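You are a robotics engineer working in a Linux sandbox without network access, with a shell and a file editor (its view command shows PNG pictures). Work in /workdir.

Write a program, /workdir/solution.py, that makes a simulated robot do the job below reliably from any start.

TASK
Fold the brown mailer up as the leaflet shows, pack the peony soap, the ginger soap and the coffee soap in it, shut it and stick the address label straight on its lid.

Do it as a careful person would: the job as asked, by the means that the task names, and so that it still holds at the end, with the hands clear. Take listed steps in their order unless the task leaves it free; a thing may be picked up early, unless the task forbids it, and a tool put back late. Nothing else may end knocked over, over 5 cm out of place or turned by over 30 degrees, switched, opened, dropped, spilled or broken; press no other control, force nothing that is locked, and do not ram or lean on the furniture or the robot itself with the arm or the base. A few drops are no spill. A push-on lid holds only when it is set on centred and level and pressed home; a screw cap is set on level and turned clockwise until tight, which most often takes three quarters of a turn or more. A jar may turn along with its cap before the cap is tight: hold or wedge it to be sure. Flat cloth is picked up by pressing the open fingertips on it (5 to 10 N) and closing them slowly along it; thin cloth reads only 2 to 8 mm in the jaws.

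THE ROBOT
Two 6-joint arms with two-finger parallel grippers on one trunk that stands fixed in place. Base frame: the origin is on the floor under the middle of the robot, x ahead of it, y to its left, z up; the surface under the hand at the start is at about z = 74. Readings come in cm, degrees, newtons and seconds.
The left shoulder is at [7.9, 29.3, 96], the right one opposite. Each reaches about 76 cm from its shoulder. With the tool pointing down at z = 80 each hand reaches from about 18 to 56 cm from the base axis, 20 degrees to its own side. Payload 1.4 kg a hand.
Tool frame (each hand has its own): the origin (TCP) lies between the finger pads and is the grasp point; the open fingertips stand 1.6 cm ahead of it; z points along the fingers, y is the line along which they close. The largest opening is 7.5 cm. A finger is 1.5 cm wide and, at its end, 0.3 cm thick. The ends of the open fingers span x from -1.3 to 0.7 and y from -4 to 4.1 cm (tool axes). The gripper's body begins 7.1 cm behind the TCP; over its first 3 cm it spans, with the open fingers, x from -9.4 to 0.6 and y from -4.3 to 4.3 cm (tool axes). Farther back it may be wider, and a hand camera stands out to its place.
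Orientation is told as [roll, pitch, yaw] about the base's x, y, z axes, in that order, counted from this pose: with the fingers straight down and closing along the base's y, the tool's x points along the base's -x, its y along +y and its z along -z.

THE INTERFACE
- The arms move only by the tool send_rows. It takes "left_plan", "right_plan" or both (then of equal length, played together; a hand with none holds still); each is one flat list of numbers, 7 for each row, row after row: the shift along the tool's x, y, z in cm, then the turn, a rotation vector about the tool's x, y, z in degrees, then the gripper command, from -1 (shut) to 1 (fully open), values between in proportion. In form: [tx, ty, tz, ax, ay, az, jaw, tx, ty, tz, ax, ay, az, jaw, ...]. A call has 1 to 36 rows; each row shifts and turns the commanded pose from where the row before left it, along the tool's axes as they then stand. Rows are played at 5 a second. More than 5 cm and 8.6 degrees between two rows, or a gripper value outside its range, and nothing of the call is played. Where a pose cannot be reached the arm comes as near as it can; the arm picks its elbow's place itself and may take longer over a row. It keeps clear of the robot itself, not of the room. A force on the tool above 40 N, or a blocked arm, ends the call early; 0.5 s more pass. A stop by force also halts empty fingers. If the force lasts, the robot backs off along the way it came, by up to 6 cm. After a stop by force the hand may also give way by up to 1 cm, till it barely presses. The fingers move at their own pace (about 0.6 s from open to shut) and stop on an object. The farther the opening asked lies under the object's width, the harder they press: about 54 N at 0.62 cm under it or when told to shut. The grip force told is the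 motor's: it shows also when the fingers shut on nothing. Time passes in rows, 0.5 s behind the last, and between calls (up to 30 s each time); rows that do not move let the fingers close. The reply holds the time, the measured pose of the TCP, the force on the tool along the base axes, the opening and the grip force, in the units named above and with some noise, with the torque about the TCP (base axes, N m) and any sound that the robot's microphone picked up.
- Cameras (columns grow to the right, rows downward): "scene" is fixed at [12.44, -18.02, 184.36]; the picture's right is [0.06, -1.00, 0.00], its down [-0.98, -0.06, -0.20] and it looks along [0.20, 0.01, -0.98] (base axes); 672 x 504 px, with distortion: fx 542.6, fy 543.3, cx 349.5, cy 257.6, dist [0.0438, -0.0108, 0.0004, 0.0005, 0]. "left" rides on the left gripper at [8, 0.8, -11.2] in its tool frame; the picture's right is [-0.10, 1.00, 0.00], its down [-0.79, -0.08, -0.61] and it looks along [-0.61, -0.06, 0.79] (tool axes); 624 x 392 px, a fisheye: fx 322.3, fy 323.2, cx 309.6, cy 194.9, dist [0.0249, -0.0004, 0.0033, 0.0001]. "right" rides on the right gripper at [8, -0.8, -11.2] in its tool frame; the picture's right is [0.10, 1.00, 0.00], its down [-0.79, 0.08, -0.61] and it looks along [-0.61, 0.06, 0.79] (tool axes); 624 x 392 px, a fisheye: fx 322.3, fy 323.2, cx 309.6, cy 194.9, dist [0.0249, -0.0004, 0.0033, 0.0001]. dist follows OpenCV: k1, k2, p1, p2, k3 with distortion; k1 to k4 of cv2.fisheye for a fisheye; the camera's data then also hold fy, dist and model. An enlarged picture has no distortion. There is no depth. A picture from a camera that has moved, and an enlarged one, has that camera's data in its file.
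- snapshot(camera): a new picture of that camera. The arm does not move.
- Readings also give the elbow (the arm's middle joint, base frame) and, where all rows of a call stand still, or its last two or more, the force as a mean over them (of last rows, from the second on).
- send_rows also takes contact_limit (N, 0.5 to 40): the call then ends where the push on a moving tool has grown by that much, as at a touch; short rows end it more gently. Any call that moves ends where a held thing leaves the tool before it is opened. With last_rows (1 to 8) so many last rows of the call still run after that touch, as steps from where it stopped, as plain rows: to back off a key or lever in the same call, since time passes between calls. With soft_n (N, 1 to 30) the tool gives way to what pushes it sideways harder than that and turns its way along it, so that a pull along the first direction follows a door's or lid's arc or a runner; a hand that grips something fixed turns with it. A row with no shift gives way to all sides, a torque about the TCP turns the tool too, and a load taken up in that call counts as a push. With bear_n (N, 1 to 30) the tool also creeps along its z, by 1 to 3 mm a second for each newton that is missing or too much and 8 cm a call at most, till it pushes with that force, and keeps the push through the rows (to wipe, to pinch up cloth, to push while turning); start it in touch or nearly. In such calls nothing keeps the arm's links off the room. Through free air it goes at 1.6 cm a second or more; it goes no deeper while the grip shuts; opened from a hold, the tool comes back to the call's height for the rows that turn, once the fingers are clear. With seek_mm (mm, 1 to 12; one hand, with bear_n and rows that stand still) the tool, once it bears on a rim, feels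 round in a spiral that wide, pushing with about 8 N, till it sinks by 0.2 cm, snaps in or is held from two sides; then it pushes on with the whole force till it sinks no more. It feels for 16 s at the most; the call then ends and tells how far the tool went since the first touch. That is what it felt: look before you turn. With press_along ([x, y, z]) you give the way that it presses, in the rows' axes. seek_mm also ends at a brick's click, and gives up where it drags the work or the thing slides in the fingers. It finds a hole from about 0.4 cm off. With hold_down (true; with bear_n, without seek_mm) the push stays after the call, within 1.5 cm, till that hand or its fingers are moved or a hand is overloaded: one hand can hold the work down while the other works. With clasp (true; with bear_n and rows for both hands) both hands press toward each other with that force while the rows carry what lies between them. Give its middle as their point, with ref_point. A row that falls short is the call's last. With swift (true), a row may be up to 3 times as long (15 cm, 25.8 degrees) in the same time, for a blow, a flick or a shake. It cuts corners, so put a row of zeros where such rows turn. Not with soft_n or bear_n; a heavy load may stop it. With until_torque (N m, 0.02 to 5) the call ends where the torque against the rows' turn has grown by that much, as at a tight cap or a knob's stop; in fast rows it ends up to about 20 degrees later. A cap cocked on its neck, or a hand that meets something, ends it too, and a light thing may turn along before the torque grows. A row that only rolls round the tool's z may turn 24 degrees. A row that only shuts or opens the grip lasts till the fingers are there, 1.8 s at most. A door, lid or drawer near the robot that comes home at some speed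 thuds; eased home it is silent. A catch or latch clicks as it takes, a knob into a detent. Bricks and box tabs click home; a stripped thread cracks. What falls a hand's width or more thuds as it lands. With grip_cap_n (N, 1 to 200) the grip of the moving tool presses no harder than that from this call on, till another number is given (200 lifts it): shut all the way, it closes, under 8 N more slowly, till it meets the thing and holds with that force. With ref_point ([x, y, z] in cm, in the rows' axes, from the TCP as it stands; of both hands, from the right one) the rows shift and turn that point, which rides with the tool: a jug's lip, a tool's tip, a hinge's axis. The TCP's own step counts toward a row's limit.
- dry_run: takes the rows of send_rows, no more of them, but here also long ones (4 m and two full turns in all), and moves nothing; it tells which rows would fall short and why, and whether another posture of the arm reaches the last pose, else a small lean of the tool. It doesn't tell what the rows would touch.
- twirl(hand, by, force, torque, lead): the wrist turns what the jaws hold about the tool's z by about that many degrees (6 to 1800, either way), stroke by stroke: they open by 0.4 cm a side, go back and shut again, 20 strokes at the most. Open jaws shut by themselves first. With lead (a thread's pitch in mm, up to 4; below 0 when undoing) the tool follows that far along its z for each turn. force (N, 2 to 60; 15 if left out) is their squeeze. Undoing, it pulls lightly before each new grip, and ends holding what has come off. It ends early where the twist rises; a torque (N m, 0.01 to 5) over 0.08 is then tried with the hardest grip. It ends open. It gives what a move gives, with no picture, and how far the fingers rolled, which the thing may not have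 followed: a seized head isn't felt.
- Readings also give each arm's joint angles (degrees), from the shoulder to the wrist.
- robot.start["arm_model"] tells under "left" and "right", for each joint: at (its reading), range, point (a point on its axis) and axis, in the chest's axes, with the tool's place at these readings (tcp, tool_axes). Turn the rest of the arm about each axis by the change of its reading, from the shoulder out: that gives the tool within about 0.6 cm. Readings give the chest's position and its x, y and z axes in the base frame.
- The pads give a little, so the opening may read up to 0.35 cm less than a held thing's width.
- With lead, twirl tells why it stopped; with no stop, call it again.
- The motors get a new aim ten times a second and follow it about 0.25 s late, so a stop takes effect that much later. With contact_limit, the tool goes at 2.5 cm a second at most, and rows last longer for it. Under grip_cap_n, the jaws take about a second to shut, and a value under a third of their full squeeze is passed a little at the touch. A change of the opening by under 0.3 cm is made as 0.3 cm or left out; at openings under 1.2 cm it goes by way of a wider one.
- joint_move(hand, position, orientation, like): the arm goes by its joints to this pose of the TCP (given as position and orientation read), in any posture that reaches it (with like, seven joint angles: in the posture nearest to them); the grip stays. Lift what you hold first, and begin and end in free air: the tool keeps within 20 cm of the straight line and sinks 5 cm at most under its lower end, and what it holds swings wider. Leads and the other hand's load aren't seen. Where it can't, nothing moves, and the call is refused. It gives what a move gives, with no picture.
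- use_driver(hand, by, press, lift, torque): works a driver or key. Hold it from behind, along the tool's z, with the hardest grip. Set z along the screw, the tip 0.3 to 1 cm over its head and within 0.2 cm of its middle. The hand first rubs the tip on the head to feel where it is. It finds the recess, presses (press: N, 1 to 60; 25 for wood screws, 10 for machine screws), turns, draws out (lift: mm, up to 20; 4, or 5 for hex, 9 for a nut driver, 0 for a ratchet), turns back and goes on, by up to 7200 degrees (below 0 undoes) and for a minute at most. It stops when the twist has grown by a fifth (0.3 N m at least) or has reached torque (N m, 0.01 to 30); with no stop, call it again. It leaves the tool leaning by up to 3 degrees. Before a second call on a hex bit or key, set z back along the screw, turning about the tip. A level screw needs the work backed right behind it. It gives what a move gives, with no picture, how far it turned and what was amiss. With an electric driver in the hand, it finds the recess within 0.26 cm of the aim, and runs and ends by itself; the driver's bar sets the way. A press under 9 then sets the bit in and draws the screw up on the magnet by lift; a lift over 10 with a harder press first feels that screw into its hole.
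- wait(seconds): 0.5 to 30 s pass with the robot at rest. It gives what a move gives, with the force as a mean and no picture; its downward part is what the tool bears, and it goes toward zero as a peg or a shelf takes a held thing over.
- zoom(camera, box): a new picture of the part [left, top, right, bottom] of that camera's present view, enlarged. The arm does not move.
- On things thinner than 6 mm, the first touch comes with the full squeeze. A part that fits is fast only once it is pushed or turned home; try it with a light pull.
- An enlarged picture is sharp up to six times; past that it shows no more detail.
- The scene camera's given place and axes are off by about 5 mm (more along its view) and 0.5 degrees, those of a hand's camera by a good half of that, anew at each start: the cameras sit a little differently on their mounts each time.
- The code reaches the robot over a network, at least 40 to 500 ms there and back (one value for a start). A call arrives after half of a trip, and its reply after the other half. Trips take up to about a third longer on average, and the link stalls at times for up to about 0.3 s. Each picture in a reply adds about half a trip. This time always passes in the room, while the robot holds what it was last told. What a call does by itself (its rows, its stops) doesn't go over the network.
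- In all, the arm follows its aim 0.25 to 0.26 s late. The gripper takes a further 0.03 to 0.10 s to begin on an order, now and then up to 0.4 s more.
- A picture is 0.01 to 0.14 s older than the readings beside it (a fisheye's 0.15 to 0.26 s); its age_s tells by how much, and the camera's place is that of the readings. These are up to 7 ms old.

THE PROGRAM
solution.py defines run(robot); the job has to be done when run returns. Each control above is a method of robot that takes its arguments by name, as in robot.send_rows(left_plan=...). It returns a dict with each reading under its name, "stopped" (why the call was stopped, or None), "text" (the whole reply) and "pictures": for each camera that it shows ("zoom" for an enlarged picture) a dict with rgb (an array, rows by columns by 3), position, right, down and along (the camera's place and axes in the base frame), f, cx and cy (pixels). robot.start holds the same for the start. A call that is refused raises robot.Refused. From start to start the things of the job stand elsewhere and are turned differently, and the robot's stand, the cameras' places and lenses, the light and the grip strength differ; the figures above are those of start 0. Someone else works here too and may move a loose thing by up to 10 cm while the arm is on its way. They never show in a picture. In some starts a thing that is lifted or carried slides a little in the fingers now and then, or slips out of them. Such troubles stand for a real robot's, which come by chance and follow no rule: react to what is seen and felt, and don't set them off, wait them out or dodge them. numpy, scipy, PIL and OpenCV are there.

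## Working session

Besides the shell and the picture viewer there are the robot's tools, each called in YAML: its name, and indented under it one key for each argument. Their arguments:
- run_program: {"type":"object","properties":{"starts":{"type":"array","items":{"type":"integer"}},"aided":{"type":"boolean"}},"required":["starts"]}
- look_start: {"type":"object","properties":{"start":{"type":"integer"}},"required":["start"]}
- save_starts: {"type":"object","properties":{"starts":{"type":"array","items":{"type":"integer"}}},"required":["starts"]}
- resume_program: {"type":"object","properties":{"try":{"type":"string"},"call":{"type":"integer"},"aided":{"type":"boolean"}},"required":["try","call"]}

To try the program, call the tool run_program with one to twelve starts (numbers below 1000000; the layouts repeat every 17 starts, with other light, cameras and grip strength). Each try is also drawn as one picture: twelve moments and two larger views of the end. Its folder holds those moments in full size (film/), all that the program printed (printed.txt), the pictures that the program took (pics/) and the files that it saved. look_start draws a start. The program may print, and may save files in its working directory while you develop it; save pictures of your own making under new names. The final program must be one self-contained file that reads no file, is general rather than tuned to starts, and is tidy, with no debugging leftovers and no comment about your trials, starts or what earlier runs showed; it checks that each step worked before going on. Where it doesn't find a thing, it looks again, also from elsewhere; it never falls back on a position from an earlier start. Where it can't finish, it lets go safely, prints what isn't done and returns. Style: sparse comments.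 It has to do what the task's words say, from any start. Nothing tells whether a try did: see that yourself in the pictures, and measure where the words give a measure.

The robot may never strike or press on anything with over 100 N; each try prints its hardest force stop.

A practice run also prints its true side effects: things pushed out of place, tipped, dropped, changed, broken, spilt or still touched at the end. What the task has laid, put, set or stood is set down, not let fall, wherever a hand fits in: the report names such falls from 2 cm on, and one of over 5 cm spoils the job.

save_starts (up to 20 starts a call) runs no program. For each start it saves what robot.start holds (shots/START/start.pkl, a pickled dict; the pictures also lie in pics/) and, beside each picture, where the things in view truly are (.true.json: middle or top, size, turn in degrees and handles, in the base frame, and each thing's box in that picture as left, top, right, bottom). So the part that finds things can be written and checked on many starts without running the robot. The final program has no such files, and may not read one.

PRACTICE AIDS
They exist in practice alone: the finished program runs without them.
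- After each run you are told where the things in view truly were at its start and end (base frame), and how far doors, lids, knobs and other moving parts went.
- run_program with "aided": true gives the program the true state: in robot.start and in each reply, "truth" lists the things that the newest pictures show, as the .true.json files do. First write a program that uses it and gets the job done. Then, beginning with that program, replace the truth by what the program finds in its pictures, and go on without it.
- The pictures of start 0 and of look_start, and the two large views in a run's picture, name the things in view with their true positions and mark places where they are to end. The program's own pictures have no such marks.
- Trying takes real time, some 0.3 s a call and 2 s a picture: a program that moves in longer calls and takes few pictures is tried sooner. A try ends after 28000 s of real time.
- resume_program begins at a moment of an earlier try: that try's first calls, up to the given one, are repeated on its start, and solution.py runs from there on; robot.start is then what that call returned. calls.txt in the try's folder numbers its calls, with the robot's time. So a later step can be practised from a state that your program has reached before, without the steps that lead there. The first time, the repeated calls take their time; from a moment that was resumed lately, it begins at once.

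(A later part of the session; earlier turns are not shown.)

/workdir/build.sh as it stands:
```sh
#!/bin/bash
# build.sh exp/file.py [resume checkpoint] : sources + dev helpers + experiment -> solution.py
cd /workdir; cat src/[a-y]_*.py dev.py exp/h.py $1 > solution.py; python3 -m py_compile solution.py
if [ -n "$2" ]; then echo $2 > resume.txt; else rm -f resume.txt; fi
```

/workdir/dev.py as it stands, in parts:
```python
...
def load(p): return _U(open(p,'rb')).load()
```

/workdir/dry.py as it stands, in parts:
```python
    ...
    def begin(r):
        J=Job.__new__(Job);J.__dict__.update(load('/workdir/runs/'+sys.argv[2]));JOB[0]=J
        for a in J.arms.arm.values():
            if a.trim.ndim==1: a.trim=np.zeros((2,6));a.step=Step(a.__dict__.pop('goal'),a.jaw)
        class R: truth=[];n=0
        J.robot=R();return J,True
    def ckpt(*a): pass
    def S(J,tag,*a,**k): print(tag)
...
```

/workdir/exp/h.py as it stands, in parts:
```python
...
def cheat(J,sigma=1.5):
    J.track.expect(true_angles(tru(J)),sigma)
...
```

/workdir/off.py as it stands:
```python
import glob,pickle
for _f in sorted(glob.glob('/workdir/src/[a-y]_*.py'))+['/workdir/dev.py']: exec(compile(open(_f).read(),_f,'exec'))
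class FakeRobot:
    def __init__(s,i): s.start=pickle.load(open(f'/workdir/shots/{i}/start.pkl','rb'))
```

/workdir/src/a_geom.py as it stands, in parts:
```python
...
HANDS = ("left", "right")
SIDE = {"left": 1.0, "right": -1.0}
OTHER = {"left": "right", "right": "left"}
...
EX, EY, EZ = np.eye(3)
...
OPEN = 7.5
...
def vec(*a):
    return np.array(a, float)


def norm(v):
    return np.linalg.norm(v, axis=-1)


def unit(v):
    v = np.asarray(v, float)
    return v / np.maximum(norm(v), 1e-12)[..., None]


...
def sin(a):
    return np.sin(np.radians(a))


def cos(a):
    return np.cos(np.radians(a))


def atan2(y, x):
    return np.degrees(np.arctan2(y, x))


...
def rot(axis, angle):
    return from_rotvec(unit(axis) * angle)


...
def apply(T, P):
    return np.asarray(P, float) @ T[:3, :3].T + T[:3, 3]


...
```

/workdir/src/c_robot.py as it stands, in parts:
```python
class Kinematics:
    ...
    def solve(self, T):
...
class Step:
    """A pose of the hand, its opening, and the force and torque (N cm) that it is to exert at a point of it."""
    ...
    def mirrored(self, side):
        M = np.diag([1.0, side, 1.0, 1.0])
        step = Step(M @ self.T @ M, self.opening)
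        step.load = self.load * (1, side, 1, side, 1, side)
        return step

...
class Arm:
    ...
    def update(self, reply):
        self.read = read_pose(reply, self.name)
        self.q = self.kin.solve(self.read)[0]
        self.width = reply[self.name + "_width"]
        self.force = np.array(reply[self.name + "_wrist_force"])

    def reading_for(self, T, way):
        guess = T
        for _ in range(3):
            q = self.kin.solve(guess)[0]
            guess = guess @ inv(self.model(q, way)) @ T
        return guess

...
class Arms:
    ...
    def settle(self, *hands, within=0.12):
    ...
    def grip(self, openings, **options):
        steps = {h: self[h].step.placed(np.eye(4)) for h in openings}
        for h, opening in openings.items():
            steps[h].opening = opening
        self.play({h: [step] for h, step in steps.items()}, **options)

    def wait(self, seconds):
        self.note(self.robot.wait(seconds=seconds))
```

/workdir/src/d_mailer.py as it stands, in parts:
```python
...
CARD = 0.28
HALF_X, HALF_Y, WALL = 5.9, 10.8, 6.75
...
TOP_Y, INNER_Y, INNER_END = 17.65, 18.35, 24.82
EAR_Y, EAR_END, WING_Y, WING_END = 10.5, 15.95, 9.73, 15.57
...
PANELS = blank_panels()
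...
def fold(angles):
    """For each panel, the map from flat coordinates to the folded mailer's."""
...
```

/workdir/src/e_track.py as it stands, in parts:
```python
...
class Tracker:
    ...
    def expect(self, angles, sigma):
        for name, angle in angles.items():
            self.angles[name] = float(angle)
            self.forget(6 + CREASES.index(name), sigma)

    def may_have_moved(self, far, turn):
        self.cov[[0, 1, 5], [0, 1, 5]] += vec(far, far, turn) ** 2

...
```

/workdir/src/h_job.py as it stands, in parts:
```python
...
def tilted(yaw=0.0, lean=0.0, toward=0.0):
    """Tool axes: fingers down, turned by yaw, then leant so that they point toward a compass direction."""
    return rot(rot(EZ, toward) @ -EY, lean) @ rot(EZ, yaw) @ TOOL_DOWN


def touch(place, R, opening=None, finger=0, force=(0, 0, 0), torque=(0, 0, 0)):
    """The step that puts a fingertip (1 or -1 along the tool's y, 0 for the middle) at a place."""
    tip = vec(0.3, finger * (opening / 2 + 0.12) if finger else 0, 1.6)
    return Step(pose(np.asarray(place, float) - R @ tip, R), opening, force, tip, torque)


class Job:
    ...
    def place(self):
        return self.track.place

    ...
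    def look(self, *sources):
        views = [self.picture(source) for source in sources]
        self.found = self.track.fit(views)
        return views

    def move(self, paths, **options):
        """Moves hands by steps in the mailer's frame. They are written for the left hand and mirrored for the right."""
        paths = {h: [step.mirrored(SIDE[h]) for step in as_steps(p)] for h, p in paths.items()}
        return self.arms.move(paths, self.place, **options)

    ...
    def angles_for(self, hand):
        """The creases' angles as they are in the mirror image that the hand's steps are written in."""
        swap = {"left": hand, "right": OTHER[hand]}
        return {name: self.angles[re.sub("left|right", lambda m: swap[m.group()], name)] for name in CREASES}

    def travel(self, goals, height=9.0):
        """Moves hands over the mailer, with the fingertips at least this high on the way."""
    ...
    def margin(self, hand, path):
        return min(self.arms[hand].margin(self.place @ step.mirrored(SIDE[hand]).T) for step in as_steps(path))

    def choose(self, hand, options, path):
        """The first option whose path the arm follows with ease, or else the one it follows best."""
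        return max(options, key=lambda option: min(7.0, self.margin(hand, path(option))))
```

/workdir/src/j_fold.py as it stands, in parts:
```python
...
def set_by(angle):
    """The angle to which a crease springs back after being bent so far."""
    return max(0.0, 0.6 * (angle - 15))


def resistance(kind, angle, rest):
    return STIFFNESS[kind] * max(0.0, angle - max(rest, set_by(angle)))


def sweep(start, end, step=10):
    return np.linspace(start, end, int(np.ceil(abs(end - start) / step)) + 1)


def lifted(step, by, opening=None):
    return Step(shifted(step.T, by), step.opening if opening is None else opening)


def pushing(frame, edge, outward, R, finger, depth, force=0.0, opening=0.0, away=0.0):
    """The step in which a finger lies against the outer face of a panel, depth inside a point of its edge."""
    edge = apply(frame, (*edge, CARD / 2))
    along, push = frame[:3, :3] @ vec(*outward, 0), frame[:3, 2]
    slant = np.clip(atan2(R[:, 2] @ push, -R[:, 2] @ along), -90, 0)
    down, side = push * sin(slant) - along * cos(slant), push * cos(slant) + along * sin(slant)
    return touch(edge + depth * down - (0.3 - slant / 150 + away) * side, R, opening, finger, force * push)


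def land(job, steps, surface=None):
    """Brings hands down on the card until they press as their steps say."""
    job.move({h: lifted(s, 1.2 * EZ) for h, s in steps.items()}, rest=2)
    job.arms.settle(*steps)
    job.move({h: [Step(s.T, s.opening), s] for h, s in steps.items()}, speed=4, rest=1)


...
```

View /workdir/runs/027_start10/film.png

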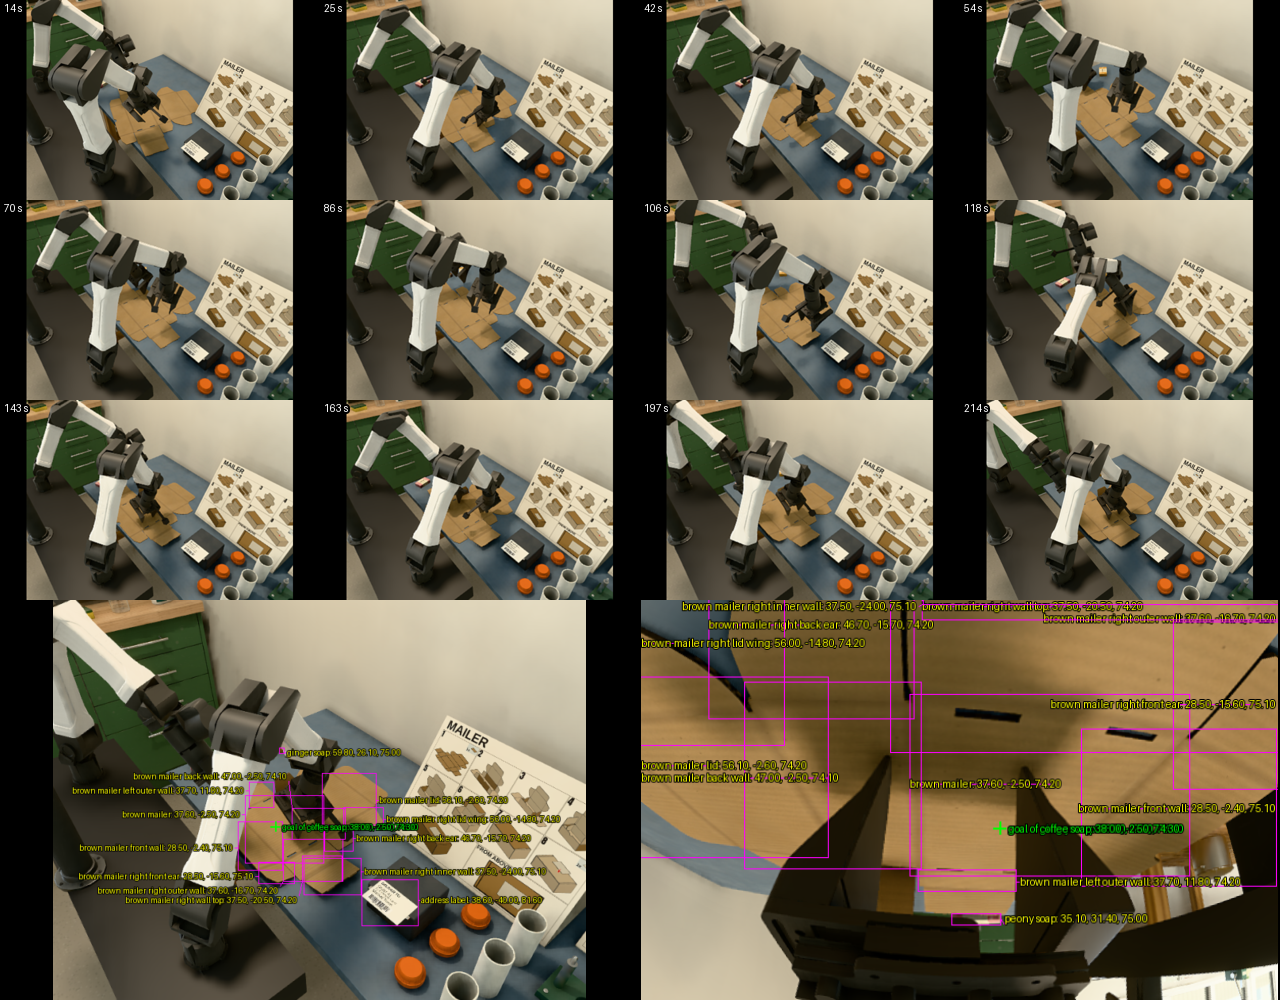

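```bash
cd /workdir && cat exp/e9.py exp/e10.py exp/e11.py; cat runs/024_start7/printed.txt | head -40; tail -12 runs/027_start10/calls.txt | cut -c1-220
```

```text
def run(robot):
    J,resumed=begin(robot)
    h='left';inner=(.3,3.9,1.6)
    R0=rot(EY,-2.1)@tilted(-90,15,-90)
    P=lambda z,a=0,w=7.5,f=0:Step(tip_at((-5.45,6,z),rot(EY,a)@R0,(.3,w/2+.15,1.6)),None,(0,0,-f),(.3,w/2+.15 if a else 0,1.6),(0,min(a,20)*1.4,0))
    J.move({h:[P(8),P(2)],'right':tip_at((2,-16,12),tilted(60,25,70))},rest=3);J.look(h);J.move({h:P(1.2)},rest=2);J.arms.settle(h);S(J,'over',[h],inner)
    J.move({h:[P(.2),P(.2,f=10)]},speed=6,rest=1);S(J,'down',[h],inner)
    J.arms.grip({h:0},grip_cap_n=10);S(J,'clamp',[h],inner);w=J.arms[h].width
    for a in (10,20,40):
        J.move({h:P(.2,a,w,12)},spin=30);S(J,f'a{a}',[h],(.3,w/2+.15,1.6))
    J.arms.grip({h:7.5},grip_cap_n=200);J.move({h:P(5,40)});S(J,'off',[h])
    R=rot(EY,-12)@tilted(-90,25,-90);pad=(.3,-3.75,1.6)
    Q=lambda x,z,f=(0,0,0):Step(tip_at((x,6,z),R,pad),None,f,pad)
    hold=lambda z,f=0:Step(tip_at((0,-8,z),tilted(30,30,70)),0,(0,0,-f))
    J.move({h:Q(-14,6),'right':hold(4)},rest=2);cheat(J);J.track.may_have_moved(.5,2);J.look(h,'right');ckpt(J,'pried')
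    a0=true_angles(tru(J))['front']
    if a0<5: return
    J.move({h:[Q(-13.5,.5)]*2,'right':[hold(.2),hold(.2,18)]},speed=8);S(J,'hold')
    def A(a,r=6.0,f=0): return Q(-5.9-r*cos(a),r*sin(a)-1.0,(f*sin(a),0,f*cos(a)))
    for a1 in (60,90,115,135):
        J.move({h:[A(a,f=min(4,(a-a0)/5)) for a in np.arange(a0,a1+1,5)]},speed=8,rest=1);S(J,f'to{a1}',[h],pad)
        J.move({h:[A(a,7.5) for a in np.arange(a1,max(a1-75,15),-10)]},speed=10,rest=1);S(J,'back',[])
        J.arms.wait(3);S(J,'wait',[])
        a0=true_angles(tru(J))['front'];cheat(J);J.look(h)
        J.move({h:A(a0-5,7.5)})
def run(robot):
    J,resumed=begin(robot)
    for (x,y,yaw,lean,tw) in ((-11.5,20.5,0,0,0),(-11.5,20,-60,20,0),(19,20,-90,25,0)):
        h='left'
        P=lambda d,r=(0,0,0):(nudged(tip_at(vec(x,y,0)+d,tilted(yaw,lean,tw)),np.r_[0,0,0,r]),0)
        J.move({h:[P((0,0,8)),P((0,0,1))]},rest=2)
        for d,r in (((0,0,-1),0),((-1,0,-1.6),0),((-1,1,-1.6),0),((-1,-1,-1.6),0),((-2,0,-1.6),0),((-1,0,-1.6),(0,3,0)),((-1,0,-1.6),(3,0,0)),((-1,0,-1.6),(0,-3,3)),((-1,0,-1.6),(-3,0,-3))):
            J.move({h:P(d,np.zeros(3)+r)},rest=4,speed=8);S(J,'',[h]) if r==0 and d[0]==0 else 0
        J.move({h:P((0,0,8))})
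def run(robot):
    J,resumed=begin(robot)
    h='left';pad=(.3,-3.75,1.6)
    Q=lambda x,z,f=(0,0,0),t=-12:Step(tip_at((x,3,z),rot(EY,t)@tilted(-90,30,-90),pad),None,f,pad)
    hold=lambda z,f=0,g=0:Step(tip_at((5.3,-5,z),tilted(90,30,90)),7.5,(-g,0,-f))
    a0=rest=15
    J.move({h:[Q(-14,6),Q(-13.5,.5),Q(-13.5,.5)],'right':[hold(4),hold(.2),hold(.2,22)]},speed=12);S(J,'hold')
    def A(a,r=6.0,f=0): return Q(-5.9-r*cos(a),r*sin(a)-.6*sin(a)+(.6 if a>90 else -.6)*abs(cos(a)),(f*sin(a),0,f*cos(a)),-12-max(0,a-90)*.25)
    for a1,wait in ((75,0),(75,8),(100,0),(125,0),(150,0),(170,0)):
        F=lambda a:max(0,.85*(a-max(rest,.6*(a-15)))/5.5)
        an=np.arange(a0,a1+1,5)
        J.move({h:[A(a,f=F(a)) for a in an],'right':[hold(.2,22,.5*F(a)*sin(a)) for a in an]},speed=8,rest=1);S(J,f'to{a1}',tip=pad)
        if wait: J.arms.wait(wait);S(J,'held',[])
        J.move({h:[A(a,6.5+min(1.5,(a1-a)/30)) for a in np.arange(a1,max(.6*a1-30,15),-10)],'right':hold(.2,22)},speed=10,rest=1);S(J,'back',[])
        a0=rest=true_angles(tru(J))['front'];cheat(J);J.track.may_have_moved(.5,2);J.look(h)
        J.move({h:[A(a0-8,8),A(a0-8)]})
    J.arms.wait(20);S(J,'wait',[])
hold l[-9.81  2.69  1.42] e[ 0.06 -0.05 -0.01][ 0.1 -0.   0.1] x[ 0.9 -1.3 -2.2] w7.47 r[ 4.5  -5.54  0.05] e[-0.8  -0.54 -0.15][-1.2  1.1  0.3] x[ -0.1   0.6 -23.1] w7.47 M[41.5, 1.4, 74.1] 5.0 0 F15 
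to75 l[-5.98  2.73  5.77] e[ 1.47 -0.27  0.7 ][-0.4 -2.8  0.9] x[ 4.4 -1.  -0.5] w7.5 r[ 7.95 -5.88 -0.51] e[-1.1  -0.62 -0.56][-1.5  1.8  0.1] x[  0.5   1.1 -24.7] w7.49 M[41.5, 1.4, 74.2] 4.0 0 F87 
back M[41.5, 1.4, 74.2] 4.0 0 F43 
  look30  [144 166] [41.54  1.53] 4.8 
to75 l[-6.6   2.74  5.29] e[ 1.05 -0.26  0.3 ][-0.1 -2.3  0.8] x[2.5 0.5 2.8] w7.5 r[ 7.86 -5.71 -0.57] e[-1.19 -0.45 -0.62][-1.6  1.8  0.3] x[  1.    0.8 -23.8] w7.47 M[41.5, 1.4, 74.2] 4.0 0 F81 
held M[41.6, 1.4, 74.2] 4.0 0 F82 
back M[41.6, 1.4, 74.1] 4.0 0 F44 
  look35  [133 165] [41.53  1.46] 4.7 
to100 l[-2.7   2.77  5.86] e[ 2.24 -0.23  0.44][-0.7 -4.6  1.3] x[ 4.6 -0.2 -0.9] w7.5 r[ 7.84 -5.63 -0.64] e[-1.21 -0.37 -0.69][-1.5  2.1  0.6] x[ -0.2   0.9 -24.2] w7.49 M[41.6, 1.5, 74.2] 4.0 0 F118 
back M[41.6, 1.5, 74.2] 4.0 0 F56 
  look39  [153 173] [41.65  1.53] 4.7 
to125 l[1.6  3.66 5.79] e[4.37 0.66 0.87][ 0.8 -8.3  3.3] x[ 1.8 -1.2 -2.8] w7.47 r[ 7.73 -5.69 -0.65] e[-1.32 -0.43 -0.7 ][-1.5  2.1  0.6] x[ -0.4   0.8 -23.9] w7.49 M[41.6, 1.5, 74.2] 4.0 0 F60 
back M[41.6, 1.5, 74.2] 4.0 0 F60 
  look43  [162 181] [41.73  1.6 ] 4.6 
to150 l[-0.62  2.18  3.81] e[ 0.08 -0.82  0.59][-0.9 -0.4 -0.4] x[  8.   -2.1 -14.3] w7.49 r[ 8.15 -5.52 -0.06] e[-0.9  -0.26 -0.11][-1.4  1.2  0.8] x[  1.4   0.5 -22.9] w7.47 M[41.6, 1.5, 74.1] 4.0 0 F145 lfe-16 rfe-16 
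back M[41.7, 1.5, 74.2] 4.0 0 F78 lfe-6 rfe-6 
  look47  [134 155] [41.79  1.64] 4.3 
to170 l[-0.36  3.09  2.07] e[-0.33  0.09  0.35][0.4 0.5 0.3] x[  7.5  -4.2 -20.4] w7.43 r[ 8.3  -5.52  0.02] e[-0.75 -0.26 -0.03][-1.4  0.7  1.3] x[  2.7   0.4 -21.9] w7.47 M[41.7, 1.5, 74.1] 4.0 0 F161 lfe-76 rfe-76 
back M[41.7, 1.5, 74.2] 4.0 0 F89 lfe-38 rfe-38 
  look51  [127 164] [41.85  1.44] 4.2 
wait M[41.7, 1.5, 74.2] 4.0 0 F89 lfe-38 rfe-38 
131 198.7 s send_rows
132 199.6 s send_rows
133 200.6 s send_rows
134 201.6 s send_rows
135 203.2 s send_rows
136 205.6 s send_rows
137 206.6 s send_rows
138 210.4 s send_rows
139 213.0 s send_rows
140 214.1 s wait
141 214.1 s snapshot
142 214.2 s snapshot
```

```bash
cd /workdir && python3 - <<'EOF'
import re
s=open('src/j_fold.py').read()
a=s.index('def pushing');b=s.index('def land')
s=s[:a]+'''def pushing(frame, edge, outward, R, finger, depth, force=0.0, away=None):
    """The step in which a shut finger lies against the outer face of a panel, depth inside a point of its edge.

    While the panel is still low the finger also bears on that edge, to carry it by friction.
    """
    edge = apply(frame, (*edge, CARD / 2))
    along, push = frame[:3, :3] @ vec(*outward, 0), frame[:3, 2]
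    slant = np.clip(atan2(R[:, 2] @ push, -R[:, 2] @ along), -90, 0)
    down, side = push * sin(slant) - along * cos(slant), push * cos(slant) + along * sin(slant)
    away = max(-0.9, slant / 40) if away is None else away
    tip = edge + depth * down - (0.3 - slant / 150 + away) * side
    return touch(np.maximum(tip, (-99, -99, 0.3)), R, 0.0, finger, force * push)


'''+s[b:]
a=s.index('def land')
s=s[:a]+'''def land(job, steps):
    """Brings hands down on the card until they press as their steps say."""
    job.move({h: lifted(s, 1.2 * EZ) for h, s in steps.items()}, rest=2)
    job.arms.settle(*steps)
    job.move({h: [Step(s.T, s.opening), s] for h, s in steps.items()}, speed=4, rest=1)


def hold_base(job, hand, x, y, R, opening):
    step = touch((x, y, CARD), R, opening, force=(0, 0, -18))
    job.travel({hand: lifted(step, 3 * EZ)})
    land(job, {hand: step})


def pry(job, hand, heel, hinge, length, postures, angle):
    """Clamps a flat flap between a fingertip on the card and one beyond its edge, and rolls it up."""
    outward = unit(vec(*hinge, 0) - (*heel, 0))
    axis, inner = np.cross(outward, EZ), -np.sign(postures[0][:, 1] @ outward)
    heel = vec(*heel, CARD)

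    def roll(R, heel):
        steps = []
        for a in sweep(0, angle):
            x, z = (hinge - heel[:2]) @ outward[:2] + length * cos(a), length * sin(a) - 0.2
            steps.append(touch(heel, rot(axis, atan2(z, x)) @ R, np.hypot(x, z) - 0.12, inner, (0, 0, -10)))
            steps[-1].opening -= 1.0
        return steps

    R = job.choose(hand, postures, lambda R: roll(R, heel))
    down = touch(heel, rot(axis, -2.1) @ R, OPEN, inner)
    job.travel({hand: lifted(down, 3 * EZ)})
    job.look(hand)
    land(job, {hand: Step(down.T, OPEN, (0, 0, -12), (0.3, 1.5 * inner, 1.6))})
    span = norm(hinge - heel[:2]) + length
    job.arms.grip({hand: span - 1.9}, grip_cap_n=8)
    S(job, 'clamp', [hand], inner)
    heel = heel + outward * np.clip(span - job.arms[hand].width - 0.25, 0, 1.5)
    job.move({hand: roll(R, heel)})
    S(job, 'rolled', [hand], inner)
    free = touch(heel + 0.3 * EZ, roll(R, heel)[-1].T[:3, :3], OPEN, inner)
    job.move({hand: [free, touch(heel + 2 * EZ, rot(axis, 25) @ R, OPEN, inner), lifted(down, 8 * EZ)]}, grip_cap_n=200)


def pry_side(job, hand):
    pry(job, hand, (0, 17.7), (0, INNER_Y), INNER_END - INNER_Y, [tilted(0, a, 0) for a in (10, 18, 26)], 58)


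def pry_back_ear(job, hand):
    pry(job, hand, (8.4, 9.0), (8.4, EAR_Y), EAR_END - EAR_Y, [tilted(0, a, 0) for a in (15, 22, 28, 34)], 60)


def pry_front(job, hand):
    pry(job, hand, (-5.6, 6), (-HALF_X, 6), WALL, [tilted(-90, a, -90) for a in (12, 20, 28)], 50)


def push_over(job, hand, name, kind, edge, outward, R, angle, depth):
    """Folds a raised flap over with the shut fingers, while the other hand holds the blank."""
    angles = job.angles_for(hand)
    rest = angles[name]
    lever = np.subtract(edge, PANELS[name][1]) @ outward - depth
    finger = -np.sign(R[:, 1] @ vec(*outward, 0))

    def step(a, force=0.0, away=None):
        return pushing(fold({**angles, name: a})[name], edge, outward, R, finger, depth, force, away)

    start = step(rest, away=1.0)
    job.travel({hand: lifted(start, 5 * EZ)})
    job.move({hand: start}, speed=10, rest=1)
    job.move({hand: [step(a, resistance(kind, a, rest) / lever) for a in sweep(rest, angle)]}, speed=8, rest=1)
    S(job, 'over', [hand], finger)
    back = [step(a, resistance(kind, a, set_by(angle)) / lever, 0.0) for a in sweep(angle, set_by(angle), 15)]
    clear = step(set_by(angle) - 8, away=1.0)
    job.move({hand: back + [clear, lifted(clear, 5 * EZ)]}, speed=12)


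def fold_back_ear(job, hand):
    hold_base(job, OTHER[hand], 0, 6, tilted(-90, 25, -90), 6)
    push_over(job, hand, "left back ear", "ear", (8.7, EAR_END), (0, 1), tilted(0, 30, -50), 168, 1.6)


def fold_front(job, hand):
    hold_base(job, OTHER[hand], 4.2, 6, tilted(0, 5, 0), 4)
    push_over(job, hand, "front", "front", (-HALF_X - WALL, 7.5), (-1, 0), rot(EY, -20) @ tilted(-90, 25, -90), 150, 1.8)


def on_front(angle, y, height, force=(0, 0, 0), opening=0.0, lean=20):
    """The step that has the front wall between the fingertips, at a height along the wall."""
    wall = fold({"front": angle})["front"]
    return touch(apply(wall, (-HALF_X - height, y, CARD / 2)), rot(EY, angle - 90) @ tilted(-90, lean, -90), opening, force=force)


def hold_front(job, hand, y=5.5):
    rest = job.angles["front"]
    job.travel({hand: on_front(rest, y, 9, opening=3)})
    job.move({hand: on_front(rest, y, 4.3, opening=3)}, speed=10, rest=1)
    job.arms.grip({hand: 0})
    job.move({hand: on_front(88, y, 4.3, (0, 0, -10))}, speed=5, rest=1)


def let_go_front(job, hand, y=5.5):
    rest = job.angles["front"]
    job.move({hand: [on_front(rest, y, 4.3), on_front(rest, y, 4.3, opening=3), on_front(rest, y, 9, opening=3)]}, speed=12)


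def fold_front_ear(job, hand):
    """Swings an ear of the standing front wall inward, while the other hand holds that wall."""
    R = tilted(0, 12, -90)
    rest = job.angles_for(hand)["left front ear"]

    def step(a, force=0.0, away=0.0):
        ear = fold({"front": 88, "left front ear": a})["left front ear"]
        behind = 0.45 + 1.7 * max(0, cos(a)) + away
        return touch(apply(ear, (-HALF_X - 3.8, EAR_Y + 3.4, CARD / 2 - behind)), R, 0, force=force * ear[:3, 2])

    start = step(rest, away=1.0)
    job.travel({hand: lifted(start, 5 * EZ)})
    job.move({hand: start}, speed=10, rest=1)
    job.move({hand: [step(a, resistance("ear", a, rest) / 3.4) for a in sweep(rest, 170)]}, speed=8, rest=1)
    S(job, 'over')
    back = [step(a, resistance("ear", a, 93) / 3.4) for a in sweep(170, 93, 15)]
    clear = step(85, away=0.8)
    job.move({hand: back + [clear, lifted(clear, 5 * EZ)]}, speed=12)
'''
open('src/j_fold.py','w').write(s)
EOF
cat > exp/e14.py <<'EOF'
def after(J,tag,nominal,*src):
    J.track.expect(nominal,4)
    if 'DRY' not in globals():
        J.arms.wait(.5);S(J,tag,[]);cheat(J);J.track.may_have_moved(.4,1.5);J.look(*src)
    else: print(tag)
PARK=touch((0,17,13),tilted(-30,15,-60),7.5)
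def run(robot):
    J,resumed=begin(robot)
    J.travel({'right':PARK})
    for h in HANDS:
        pry_side(J,h);after(J,'side',{h+' inner':22},h)
        pry_back_ear(J,h);after(J,'ear',{h+' back ear':26},h)
        J.travel({h:PARK})
    pry_front(J,'left');after(J,'front',{'front':18},'left')
    J.travel({'left':touch((-12,8,9),tilted(-90,25,-90),0)})
    ckpt(J,'pried')
    fold_front(J,'left');after(J,'frontf',{'front':80},*HANDS)
    J.travel({h:PARK for h in HANDS})
    ckpt(J,'front')
    for h in HANDS:
        o=OTHER[h]
        hold_front(J,o);S(J,'hold',[o]);fold_front_ear(J,h);let_go_front(J,o);after(J,'fearf',{h+' front ear':93},h,o)
        J.travel({h:PARK,o:PARK})
    ckpt(J,'fears')
    for h in HANDS:
        o=OTHER[h]
        fold_back_ear(J,h);after(J,'earf',{h+' back ear':90},h,o)
        J.travel({h:PARK,o:PARK})
    ckpt(J,'ears')
EOF
python3 dry.py exp/e14.py 026_start10/ck_placed.pkl 2>&1 | grep -v '^    [lr] n[0-9]* m[0-9]*  *$' | head -120
```

```text
    l n1 m62 li/tipA:-0.2 
clamp
    l n13 m-8!! li/tipA:-0.2 
rolled
    l n10 m-7!!  
side
    l n4 m74 T/tipA:-0.2 
    l n1 m74 lbe/tipA:-0.2 T/tipA:-0.1 
clamp
    l n13 m-30!! lbe/tipA:-0.2 lbe/tipB:-0.1 hands 7
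rolled
    l n10 m-11!! B/rootB:1.0 B/rootB:1.0 
ear
    r n1 m56 ri/tipB:-0.3 
clamp
    r n13 m7 ri/tipB:-0.1 
rolled
side
    r n4 m71 T/tipB:-0.1 
    r n1 m71 rbe/tipB:-0.2 
clamp
    r n13 m-9!! rbe/tipB:-0.1 rbe/tipA:-0.1 hands 7
rolled
    r n10 m-1!!  
ear
    l n4 m47 T/tipB:-0.2 
    l n1 m47 F/tipB:-0.2 T/tipB:-0.1 
clamp
    l n11 m-13!! F/tipB:-0.1 li/cam:0.9 
rolled
    l n10 m-13!!  
front
    r n9 m31  hands 8
    l n17 m27 F/tipB:-0.3 F/tipA:-0.1 F/rootA:0.8 F/rootB:0.8 hands 7
over
frontf
    l n15 m37  | r n15 m31  
    r n1 m45 F/tipA:-0.1 F/tipB:-0.1 F/rootA:0.3 F/rootB:0.3 
    r n2 m54 F/rootA:0.4 F/rootB:0.8 
hold
    l n4 m48 lfe/tipB:-0.3 lfe/tipA:-0.2 lfe/rootB:0.8 lfe/rootA:0.8 
    l n19 m46 lfe/tipB:-0.4 lfe/tipA:-0.4 lfe/rootA:0.8 lfe/rootB:0.8 hands 6
over
    r n4 m45 F/tipA:-0.1 F/tipB:-0.1 F/rootA:0.3 F/rootB:0.3 
fearf
    l n12 m36  | r n12 m42  
    l n1 m55 F/tipB:-0.1 F/tipA:-0.1 F/rootA:0.3 F/rootB:0.3 
    l n2 m60 F/rootB:0.4 F/rootA:0.8 
hold
    r n4 m47 rfe/tipA:-0.3 rfe/tipB:-0.2 rfe/rootA:0.8 rfe/rootB:0.8 
    r n20 m50 rfe/tipA:-0.4 rfe/tipB:-0.3 rfe/rootA:0.8 rfe/rootB:0.8 hands 6
over
    l n4 m55 F/tipB:-0.1 F/tipA:-0.1 F/rootA:0.3 F/rootB:0.3 
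fearf
    r n12 m42  | l n12 m37  
    r n4 m60 B/tipB:-0.1 rfe/rootA:0.7 rfe/body:0.7 
    l n18 m68 lbe/tipA:-0.2 lbe/tipB:-0.1 lfe/cam:0.8 lbe/rootA:1.0 lbe/rootB:1.0 hands 7
over
    l n11 m59 lfe/cam:0.8 
earf
    l n14 m37  | r n14 m42  
    l n4 m60 lfe/rootB:0.7 lfe/body:0.7 
    r n18 m67 rbe/tipB:-0.2 rfe/cam:0.8 rbe/rootA:1.0 rbe/rootB:1.0 hands 7
over
    r n11 m66 rfe/cam:0.8 
earf
    r n14 m42  | l n14 m37  
```

```bash
cd /workdir && cat > t3.py <<'EOF'
exec(open('/workdir/off.py').read())
J=Job.__new__(Job);J.__dict__.update(load('/workdir/runs/026_start10/ck_placed.pkl'))
print(J.arms['left'].kin.range)
for name,heel,axis,Rs in (('side',(0,18,.3),EX,[(0,l,0) for l in (10,26,35,42)]),('ear',(8.4,10,.3),EX,[(0,l,0) for l in (15,28,34,42)]),('front',(-5.9,6,.3),EY,[(-90,l,-90) for l in (12,20,28,35)])):
  for h in HANDS:
    for r in Rs:
        out=[]
        for a in (40,45,50,55,60):
            st=touch(heel,rot(axis,a)@tilted(*r),6,-1 if name!='front' else 1).mirrored(SIDE[h]);A=J.arms[h]
            q,sl=A.kin.solve(A.reading_for(J.place@st.T,0.));m=np.minimum(q-A.kin.range[:,0],A.kin.range[:,1]-q)
            out.append(f'{m.min():.0f}(j{m.argmin()}) s{sl:.0f}')
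        print(name,h,r,*out)
EOF
python3 t3.py
```

```text
[[-148.  173.]
 [ -88.  118.]
 [   2.  175.]
 [ -88.   88.]
 [   2.  178.]
 [-118.  118.]]
side left (0, 10, 0) 27(j3) s9 21(j3) s8 14(j3) s6 6(j3) s5 -3(j3) s3
side left (0, 26, 0) 43(j4) s15 39(j4) s14 35(j4) s12 32(j4) s11 25(j3) s9
side left (0, 35, 0) 39(j4) s19 35(j4) s18 31(j4) s16 28(j4) s15 24(j4) s13
side left (0, 42, 0) 37(j4) s22 33(j4) s21 29(j4) s20 25(j4) s18 21(j4) s17
side right (0, 10, 0) 39(j3) s13 33(j3) s11 26(j3) s10 19(j3) s8 11(j3) s7
side right (0, 26, 0) 41(j4) s19 37(j4) s18 33(j4) s16 29(j4) s15 26(j4) s13
side right (0, 35, 0) 37(j4) s23 33(j4) s22 29(j4) s20 25(j4) s19 22(j4) s17
side right (0, 42, 0) 35(j4) s26 31(j4) s25 26(j4) s24 23(j4) s22 19(j4) s21
ear left (0, 15, 0) -5(j3) s-1 -9(j3) s-7 -13(j3) s-13 -17(j3) s-19 -22(j3) s-25
ear left (0, 28, 0) 33(j3) s5 25(j3) s3 16(j3) s2 2(j3) s0 -9(j3) s-5
ear left (0, 34, 0) 39(j4) s7 36(j4) s6 32(j4) s4 24(j3) s3 13(j3) s1
ear left (0, 42, 0) 36(j4) s11 33(j4) s9 29(j4) s8 25(j4) s7 21(j4) s5
ear right (0, 15, 0) 19(j3) s3 10(j3) s1 -8(j3) s-1 -13(j3) s-7 -18(j3) s-13
ear right (0, 28, 0) 40(j4) s8 36(j4) s7 32(j4) s5 23(j3) s4 13(j3) s2
ear right (0, 34, 0) 37(j4) s11 33(j4) s9 29(j4) s8 26(j4) s7 22(j4) s5
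ear right (0, 42, 0) 34(j4) s14 30(j4) s13 26(j4) s12 23(j4) s11 19(j4) s9
front left (-90, 12, -90) 2(j3) s4 -8(j3) s2 -21(j3) s0 -33(j3) s-4 -37(j3) s-10
front left (-90, 20, -90) 10(j3) s6 0(j3) s4 -10(j3) s2 -24(j3) s0 -36(j3) s-4
front left (-90, 28, -90) 17(j3) s7 8(j3) s6 -1(j3) s4 -12(j3) s2 -26(j3) s0
front left (-90, 35, -90) 24(j3) s9 16(j3) s7 6(j3) s5 -4(j3) s4 -15(j3) s2
front right (-90, 12, -90) 13(j3) s7 5(j3) s5 -4(j3) s3 -15(j3) s2 -30(j3) s0
front right (-90, 20, -90) 19(j3) s9 11(j3) s7 2(j3) s5 -7(j3) s3 -18(j3) s2
front right (-90, 28, -90) 26(j3) s11 17(j3) s9 9(j3) s7 -0(j3) s5 -10(j3) s3
front right (-90, 35, -90) 31(j3) s12 23(j3) s10 15(j3) s8 6(j3) s6 -4(j3) s5
```

```bash
cd /workdir && python3 - <<'EOF'
s=open('src/j_fold.py').read()
s=s.replace("for a in (10, 18, 26)], 58)","for a in (10, 18, 26)], 55)").replace("for a in (15, 22, 28, 34)], 60)","for a in (15, 22, 28)], 55)").replace("for a in (12, 20, 28)], 50)","for a in (12, 20, 27)], 47)")
s=s.replace("R = job.choose(hand, postures, lambda R: roll(R, heel))","R = job.choose(hand, postures, lambda R: roll(R, heel + outward))")
s=s.replace("""    job.move({hand: roll(R, heel)})
""","""    path = [step for step in roll(R, heel) if job.margin(hand, step) > 2]
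    job.move({hand: path})
""").replace("roll(R, heel)[-1].T[:3, :3]","path[-1].T[:3, :3]")
open('src/j_fold.py','w').write(s)
s=open('exp/e14.py').read()
s=s.replace("""    pry_front(J,'left');after(J,'front',{'front':18},'left')
""","").replace("""    J.travel({'right':PARK})
""","""    J.travel({'right':PARK})
    pry_front(J,'left');after(J,'front',{'front':18},'left')
""")
open('exp/e14.py','w').write(s)
EOF
python3 dry.py exp/e14.py 026_start10/ck_placed.pkl 2>&1 | grep -v '^    [lr] n[0-9]* m[0-9]*  *$' | head -32; ./build.sh exp/e14.py 026_start10/ck_placed.pkl
```

```text
    l n4 m48 T/tipB:-0.2 
    l n1 m48 F/tipB:-0.2 T/tipB:-0.1 
clamp
    l n9 m13 F/tipB:-0.1 
rolled
front
    l n4 m54 T/tipA:-0.1 
    l n1 m54 li/tipA:-0.2 
clamp
    l n13 m13 li/tipA:-0.2 
rolled
side
    l n4 m74 T/tipA:-0.2 
    l n1 m74 lbe/tipA:-0.2 T/tipA:-0.1 
clamp
    l n13 m3!! lbe/tipA:-0.2 lbe/tipB:-0.1 hands 8
rolled
ear
    r n1 m56 ri/tipB:-0.3 
clamp
    r n13 m13 ri/tipB:-0.1 
rolled
side
    r n4 m71 T/tipB:-0.1 
    r n1 m71 rbe/tipB:-0.2 
clamp
    r n13 m11 rbe/tipB:-0.1 rbe/tipA:-0.1 hands 8
rolled
ear
    r n9 m31  hands 8
    l n17 m27 F/tipB:-0.3 F/tipA:-0.1 F/rootA:0.8 F/rootB:0.8 hands 7
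over
```

resume_program:
  try: "026_start10"
  call: 40
  aided: true

```text
start 10: the program ran to its end; ended at 288 s after 132 calls; force stops 2, the hardest at 40 N; side effects: none; picture: runs/028_start10/film.png
truly, at the start (base frame, cm): brown mailer middle [37.3, -3.3, 74.1], turned -107.0 degrees; peony soap middle [35.1, 31.4, 75.0], turned -165.0 degrees; brown mailer inside top [37.7, -3.4, 74.3], turned -107.0 degrees; ginger soap middle [59.8, 26.1, 75.0], turned -124.0 degrees; coffee soap middle [49.0, 29.2, 75.0], turned -1.0 degrees; address label middle [38.6, -40.0, 81.6], turned -86.0 degrees; brown mailer right outer wall middle [33.2, -16.9, 74.1], turned to -0.0 degrees (shut 90.0, open 0.0); brown mailer front wall middle [28.4, -0.6, 74.1], turned to 0.0 degrees (shut 90.0, open 0.0); brown mailer right front ear middle [24.7, -13.2, 74.1], turned to -0.0 degrees (shut 90.0, open 0.0); brown mailer right wall top middle [32.1, -20.5, 74.1], turned to 0.0 degrees (shut 90.0, open 0.0); brown mailer back wall middle [46.2, -6.0, 74.1], turned to -0.0 degrees (shut 90.0, open 0.0); brown mailer right back ear middle [42.3, -18.5, 74.1], turned to 0.0 degrees (shut 90.0, open 0.0); brown mailer right inner wall middle [31.0, -24.0, 74.1], turned to 0.0 degrees (shut 90.0, open 0.0); brown mailer left front ear middle [32.3, 11.9, 74.1], turned to -0.0 degrees (shut 90.0, open 0.0); brown mailer left outer wall middle [41.4, 10.3, 74.1], turned to -0.0 degrees (shut 90.0, open 0.0); brown mailer right lid wing middle [51.4, -20.3, 74.1], turned to 0.0 degrees (shut 90.0, open 0.0)
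truly, at the end (base frame, cm): brown mailer middle [38.6, -2.3, 74.2], turned -95.0 degrees; peony soap middle [35.1, 31.4, 75.0], turned -165.0 degrees; brown mailer inside top [39.0, -2.3, 74.3], turned -95.0 degrees; ginger soap middle [59.8, 26.1, 75.0], turned -124.0 degrees; coffee soap middle [49.0, 29.2, 75.0], turned -1.0 degrees; address label middle [38.6, -40.0, 81.6], turned -86.0 degrees; brown mailer left inner wall middle [40.5, 19.2, 75.1], turned to 16.0 degrees (shut 90.0, open 0.0); brown mailer left wall top middle [40.2, 15.7, 74.2], turned to 0.9 degrees (shut 90.0, open 0.0); brown mailer left outer wall middle [39.8, 11.9, 74.1], turned to -0.0 degrees (shut 90.0, open 0.0); brown mailer right wall top middle [36.9, -20.2, 74.2], turned to -0.3 degrees (shut 90.0, open 0.0); brown mailer left back ear middle [48.9, 9.9, 74.8], turned to 14.6 degrees (shut 90.0, open 0.0); brown mailer left front ear middle [30.6, 11.6, 74.2], turned to 0.4 degrees (shut 90.0, open 0.0); brown mailer right inner wall middle [36.6, -23.8, 74.2], turned to 0.3 degrees (shut 90.0, open 0.0); brown mailer right outer wall middle [37.3, -16.5, 74.2], turned to 0.0 degrees (shut 90.0, open 0.0); brown mailer right back ear middle [46.5, -16.2, 74.2], turned to 1.0 degrees (shut 90.0, open 0.0); brown mailer right front ear middle [28.3, -14.5, 74.2], turned to 0.5 degrees (shut 90.0, open 0.0)
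truly, parts that move: brown mailer right outer wall turns from 90 (shut) to 0 (open) degrees: -0 at the start, -0 to 0.4 on the way, 0 at the end; brown mailer front wall turns from 90 (shut) to 0 (open) degrees: 0 at the start, 0 to 0.3 on the way, 0.2 at the end; brown mailer right front ear turns from 90 (shut) to 0 (open) degrees: -0 at the start, -0 to 0.5 on the way, 0.5 at the end; brown mailer right wall top turns from 90 (shut) to 0 (open) degrees: 0 at the start, -0.4 to 0.2 on the way, -0.3 at the end; brown mailer back wall turns from 90 (shut) to 0 (open) degrees: -0 at the start, -0 to -0 on the way, 0 at the end; brown mailer right back ear turns from 90 (shut) to 0 (open) degrees: 0 at the start, 0 to 1.1 on the way, 1 at the end; brown mailer right inner wall turns from 90 (shut) to 0 (open) degrees: 0 at the start, 0 to 1 on the way, 0.3 at the end; brown mailer left front ear turns from 90 (shut) to 0 (open) degrees: -0 at the start, -0 to 0.4 on the way, 0.4 at the end
nt M[-0.3 -0.1] 1  
  look52  [138 143] [38.59 -1.18] -0.2 
  look54  [114 130] [38.61 -1.22] -0.2 
clamp l[-0.4 18.6 -0. ] e[-0.4 0.3 -0.3][1. 1. 0.] x[ -0. -1. -10.] w6.2 M[-0. -0.1] 0  
rolled l[-0.2 18.2 0.6] e[-0.2 -0.2 0.2][-1. 1. 0.] x[ 0. 1. -10.] w6.0 M[-0.1 -0.1] -1 li54 lt2 
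side M[-0.1 -0.1] -1 li22 lt-1 
  look62  [125 137] [38.46 -1.06] -0.8 
  look64  [103 126] [38.53 -1.11] -1.1 
clamp l[ 7.8 9.9 -0. ] e[-0.6 0.3 -0.3][0. 1. 0.] x[ -0. -1. -11.] w6.2 M[-0. 0.2] 0  
rolled l[8.4 9.9 0.4] e[-0. -0. -0.3][ 0. 1. -0.] x[ 0. 0. -10.] w4.7 M[-0.2 -0.1] -2 lbe6 
ear M[-0.3 -0.1] -2 lbe14 
  look74  [122 131] [38.39 -1.11] -3.0 
  look77  [110 125] [38.34 -1.19] -3.2 
clamp r[-0.5 18.9 0.1] e[0. 0. 0.1][-0. 0. 0.] x[ 0. -0. -1.] w5.5 M[-0.1 0.1] 0  
rolled r[-0.6 19. 0.3] e[-0.6 -0.3 -0.4][-1. 1. 1.] x[ 1. 0. -8.] w4.9 M[-0.1 0.3] 0  
side M[-0.1 0.3] 0  
  look88  [130 139] [38.31 -0.93] -3.2 
  look90  [107 124] [38.23 -0.89] -2.9 
clamp r[ 7.5 10.3 -0.1] e[-0.9 0.5 -0.3][ 0. 1. -0.] x[ -1. -0. -11.] w5.8 M[ 0.1 -0.4] -0  
rolled r[ 7.5 10.3 0.3] e[-0.9 0.2 -0.4][-0. 3. -1.] x[ 0. 0. -8.] w4.6 M[ 0.1 -0.4] -0  
ear M[ 0.1 -0.4] -0  
  look101  [136 140] [38.29 -1.35] -3.5 
== pried call 103
over l[-2.1 8.8 1.8] e[-0.3 1.3 -1. ][3. 1. 2.] x[ 2. -1. -4.] w0.0 M[0. 0.] 0  
frontf M[0. 0.] 0  
  look115  [179 181] [38.04 -1.03] -3.2 
== front call 116
hold r[-7.8 8.1 4.1] e[-1.8 2.6 -0.3][ 1. 10. 4.] x[ 2. -4. -33.] w0.0 M[ 0.2 -0.3] 0  
over l[-8.1 7.7 4.1] e[-3.1 0.5 0.1][1. 7. 0.] x[ 0. -0. -1.] w0.0 r[-8. 8.1 4.2] e[-1.9 2.6 -0.3][ 1. 11. 4.] x[ 2. -4. -35.] w0.0 M[ 0.2 -0.3] 0  
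fearf M[ 0.2 -0.3] 0  
  look128  [305 332] [37.96 -1.23] -3.4 
hold l[-8.7 10. 3.5] e[-2.7 4.5 -0.9][ 3. 13. 6.] x[ -1. -4. -37.] w0.0 M[ 0.2 -0.1] 0  
over l[-8.9 10.1 3.6] e[-2.9 4.6 -0.9][ 3. 13. 6.] x[ -1. -4. -38.] w0.0 r[-7.6 8.2 5.6] e[-2.6 1. 1.7][-3. 15. 3.] x[-11. -13. -45.] w0.0 M[ 0.2 -0.1] 0  
fearf M[ 0.2 -0.1] 0  
  look141  [293 334] [37.95 -1.26] -3.3 
== fears call 142
over l[ 4.8 21.1 0.3] e[0. 0. 0.][0. 0. 0.] x[-0. -0. -0.] w0.0 M[ 0.7 -0.8] -2 li6 lt-5 |stopped in row 6 (left hand): the force on the tool passed its limit at 40 N (the readings are from after the stop); the commanded pose is now the measured one
earf M[ 0.8 -1.1] -2 li16 lt1 
  look156  [241 279] [38.48 -2.07] -5.4 
over r[12.2 5. 6.1] e[ 3.5 -1.8 4.8][-10. -0. 2.] x[ 14. -20. -39.] w0.0 M[ 0.2 -0.3] 0  
earf M[ 0.2 -0.3] 0  
  look171  [217 233] [38.45 -2.3 ] -6.0 
== ears call 172
```

```bash
cd /workdir && head -8 runs/028_start10/printed.txt; sed -n 41,104p runs/028_start10/calls.txt | cut -c1-200 | grep -v "send_rows$"; ls runs/028_start10/pics | head -80 | tr '\n' ' '
```

```text
  look43  [133 135] [39.05 -1.52] -0.7 
clamp l[-6.7 6.5 0. ] e[-0.5 0.5 -0.2][1. 1. 0.] x[ 1. -1. -14.] w6.4 M[-0.1 -0.2] -0  
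rolled l[-6.1 6.2 0.4] e[ 0.2 0.2 -0.2][ 1. -1. 0.] x[-0. -0. -8.] w5.5 M[-0.1 -0.2] 1  
front M[-0.3 -0.1] 1  
  look52  [138 143] [38.59 -1.18] -0.2 
  look54  [114 130] [38.61 -1.22] -0.2 
clamp l[-0.4 18.6 -0. ] e[-0.4 0.3 -0.3][1. 1. 0.] x[ -0. -1. -10.] w6.2 M[-0. -0.1] 0  
rolled l[-0.2 18.2 0.6] e[-0.2 -0.2 0.2][-1. 1. 0.] x[ 0. 1. -10.] w6.0 M[-0.1 -0.1] -1 li54 lt2 
43 52.4 s snapshot
51 69.5 s wait
52 69.6 s snapshot
54 74.1 s snapshot
61 90.5 s wait
62 90.5 s snapshot
64 93.0 s snapshot
73 110.2 s wait
74 110.3 s snapshot
77 115.5 s snapshot
87 131.7 s wait
88 131.8 s snapshot
90 134.2 s snapshot
100 153.1 s wait
101 153.1 s snapshot
051_right.json 051_right.png 055_left.json 055_left.png 066_left.json 066_left.png 069_left.json 069_left.png 079_left.json 079_left.png 081_left.json 081_left.png 094_left.json 094_left.png 097_right.json 097_right.png 111_right.json 111_right.png 113_right.json 113_right.png 126_right.json 126_right.png 142_left.json 142_left.png 143_right.json 143_right.png 157_left.json 157_left.png 158_right.json 158_right.png 173_right.json 173_right.png 174_left.json 174_left.png 190_left.json 190_left.png 191_right.json 191_right.png 206_right.json 206_right.png 207_left.json 207_left.png 
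```

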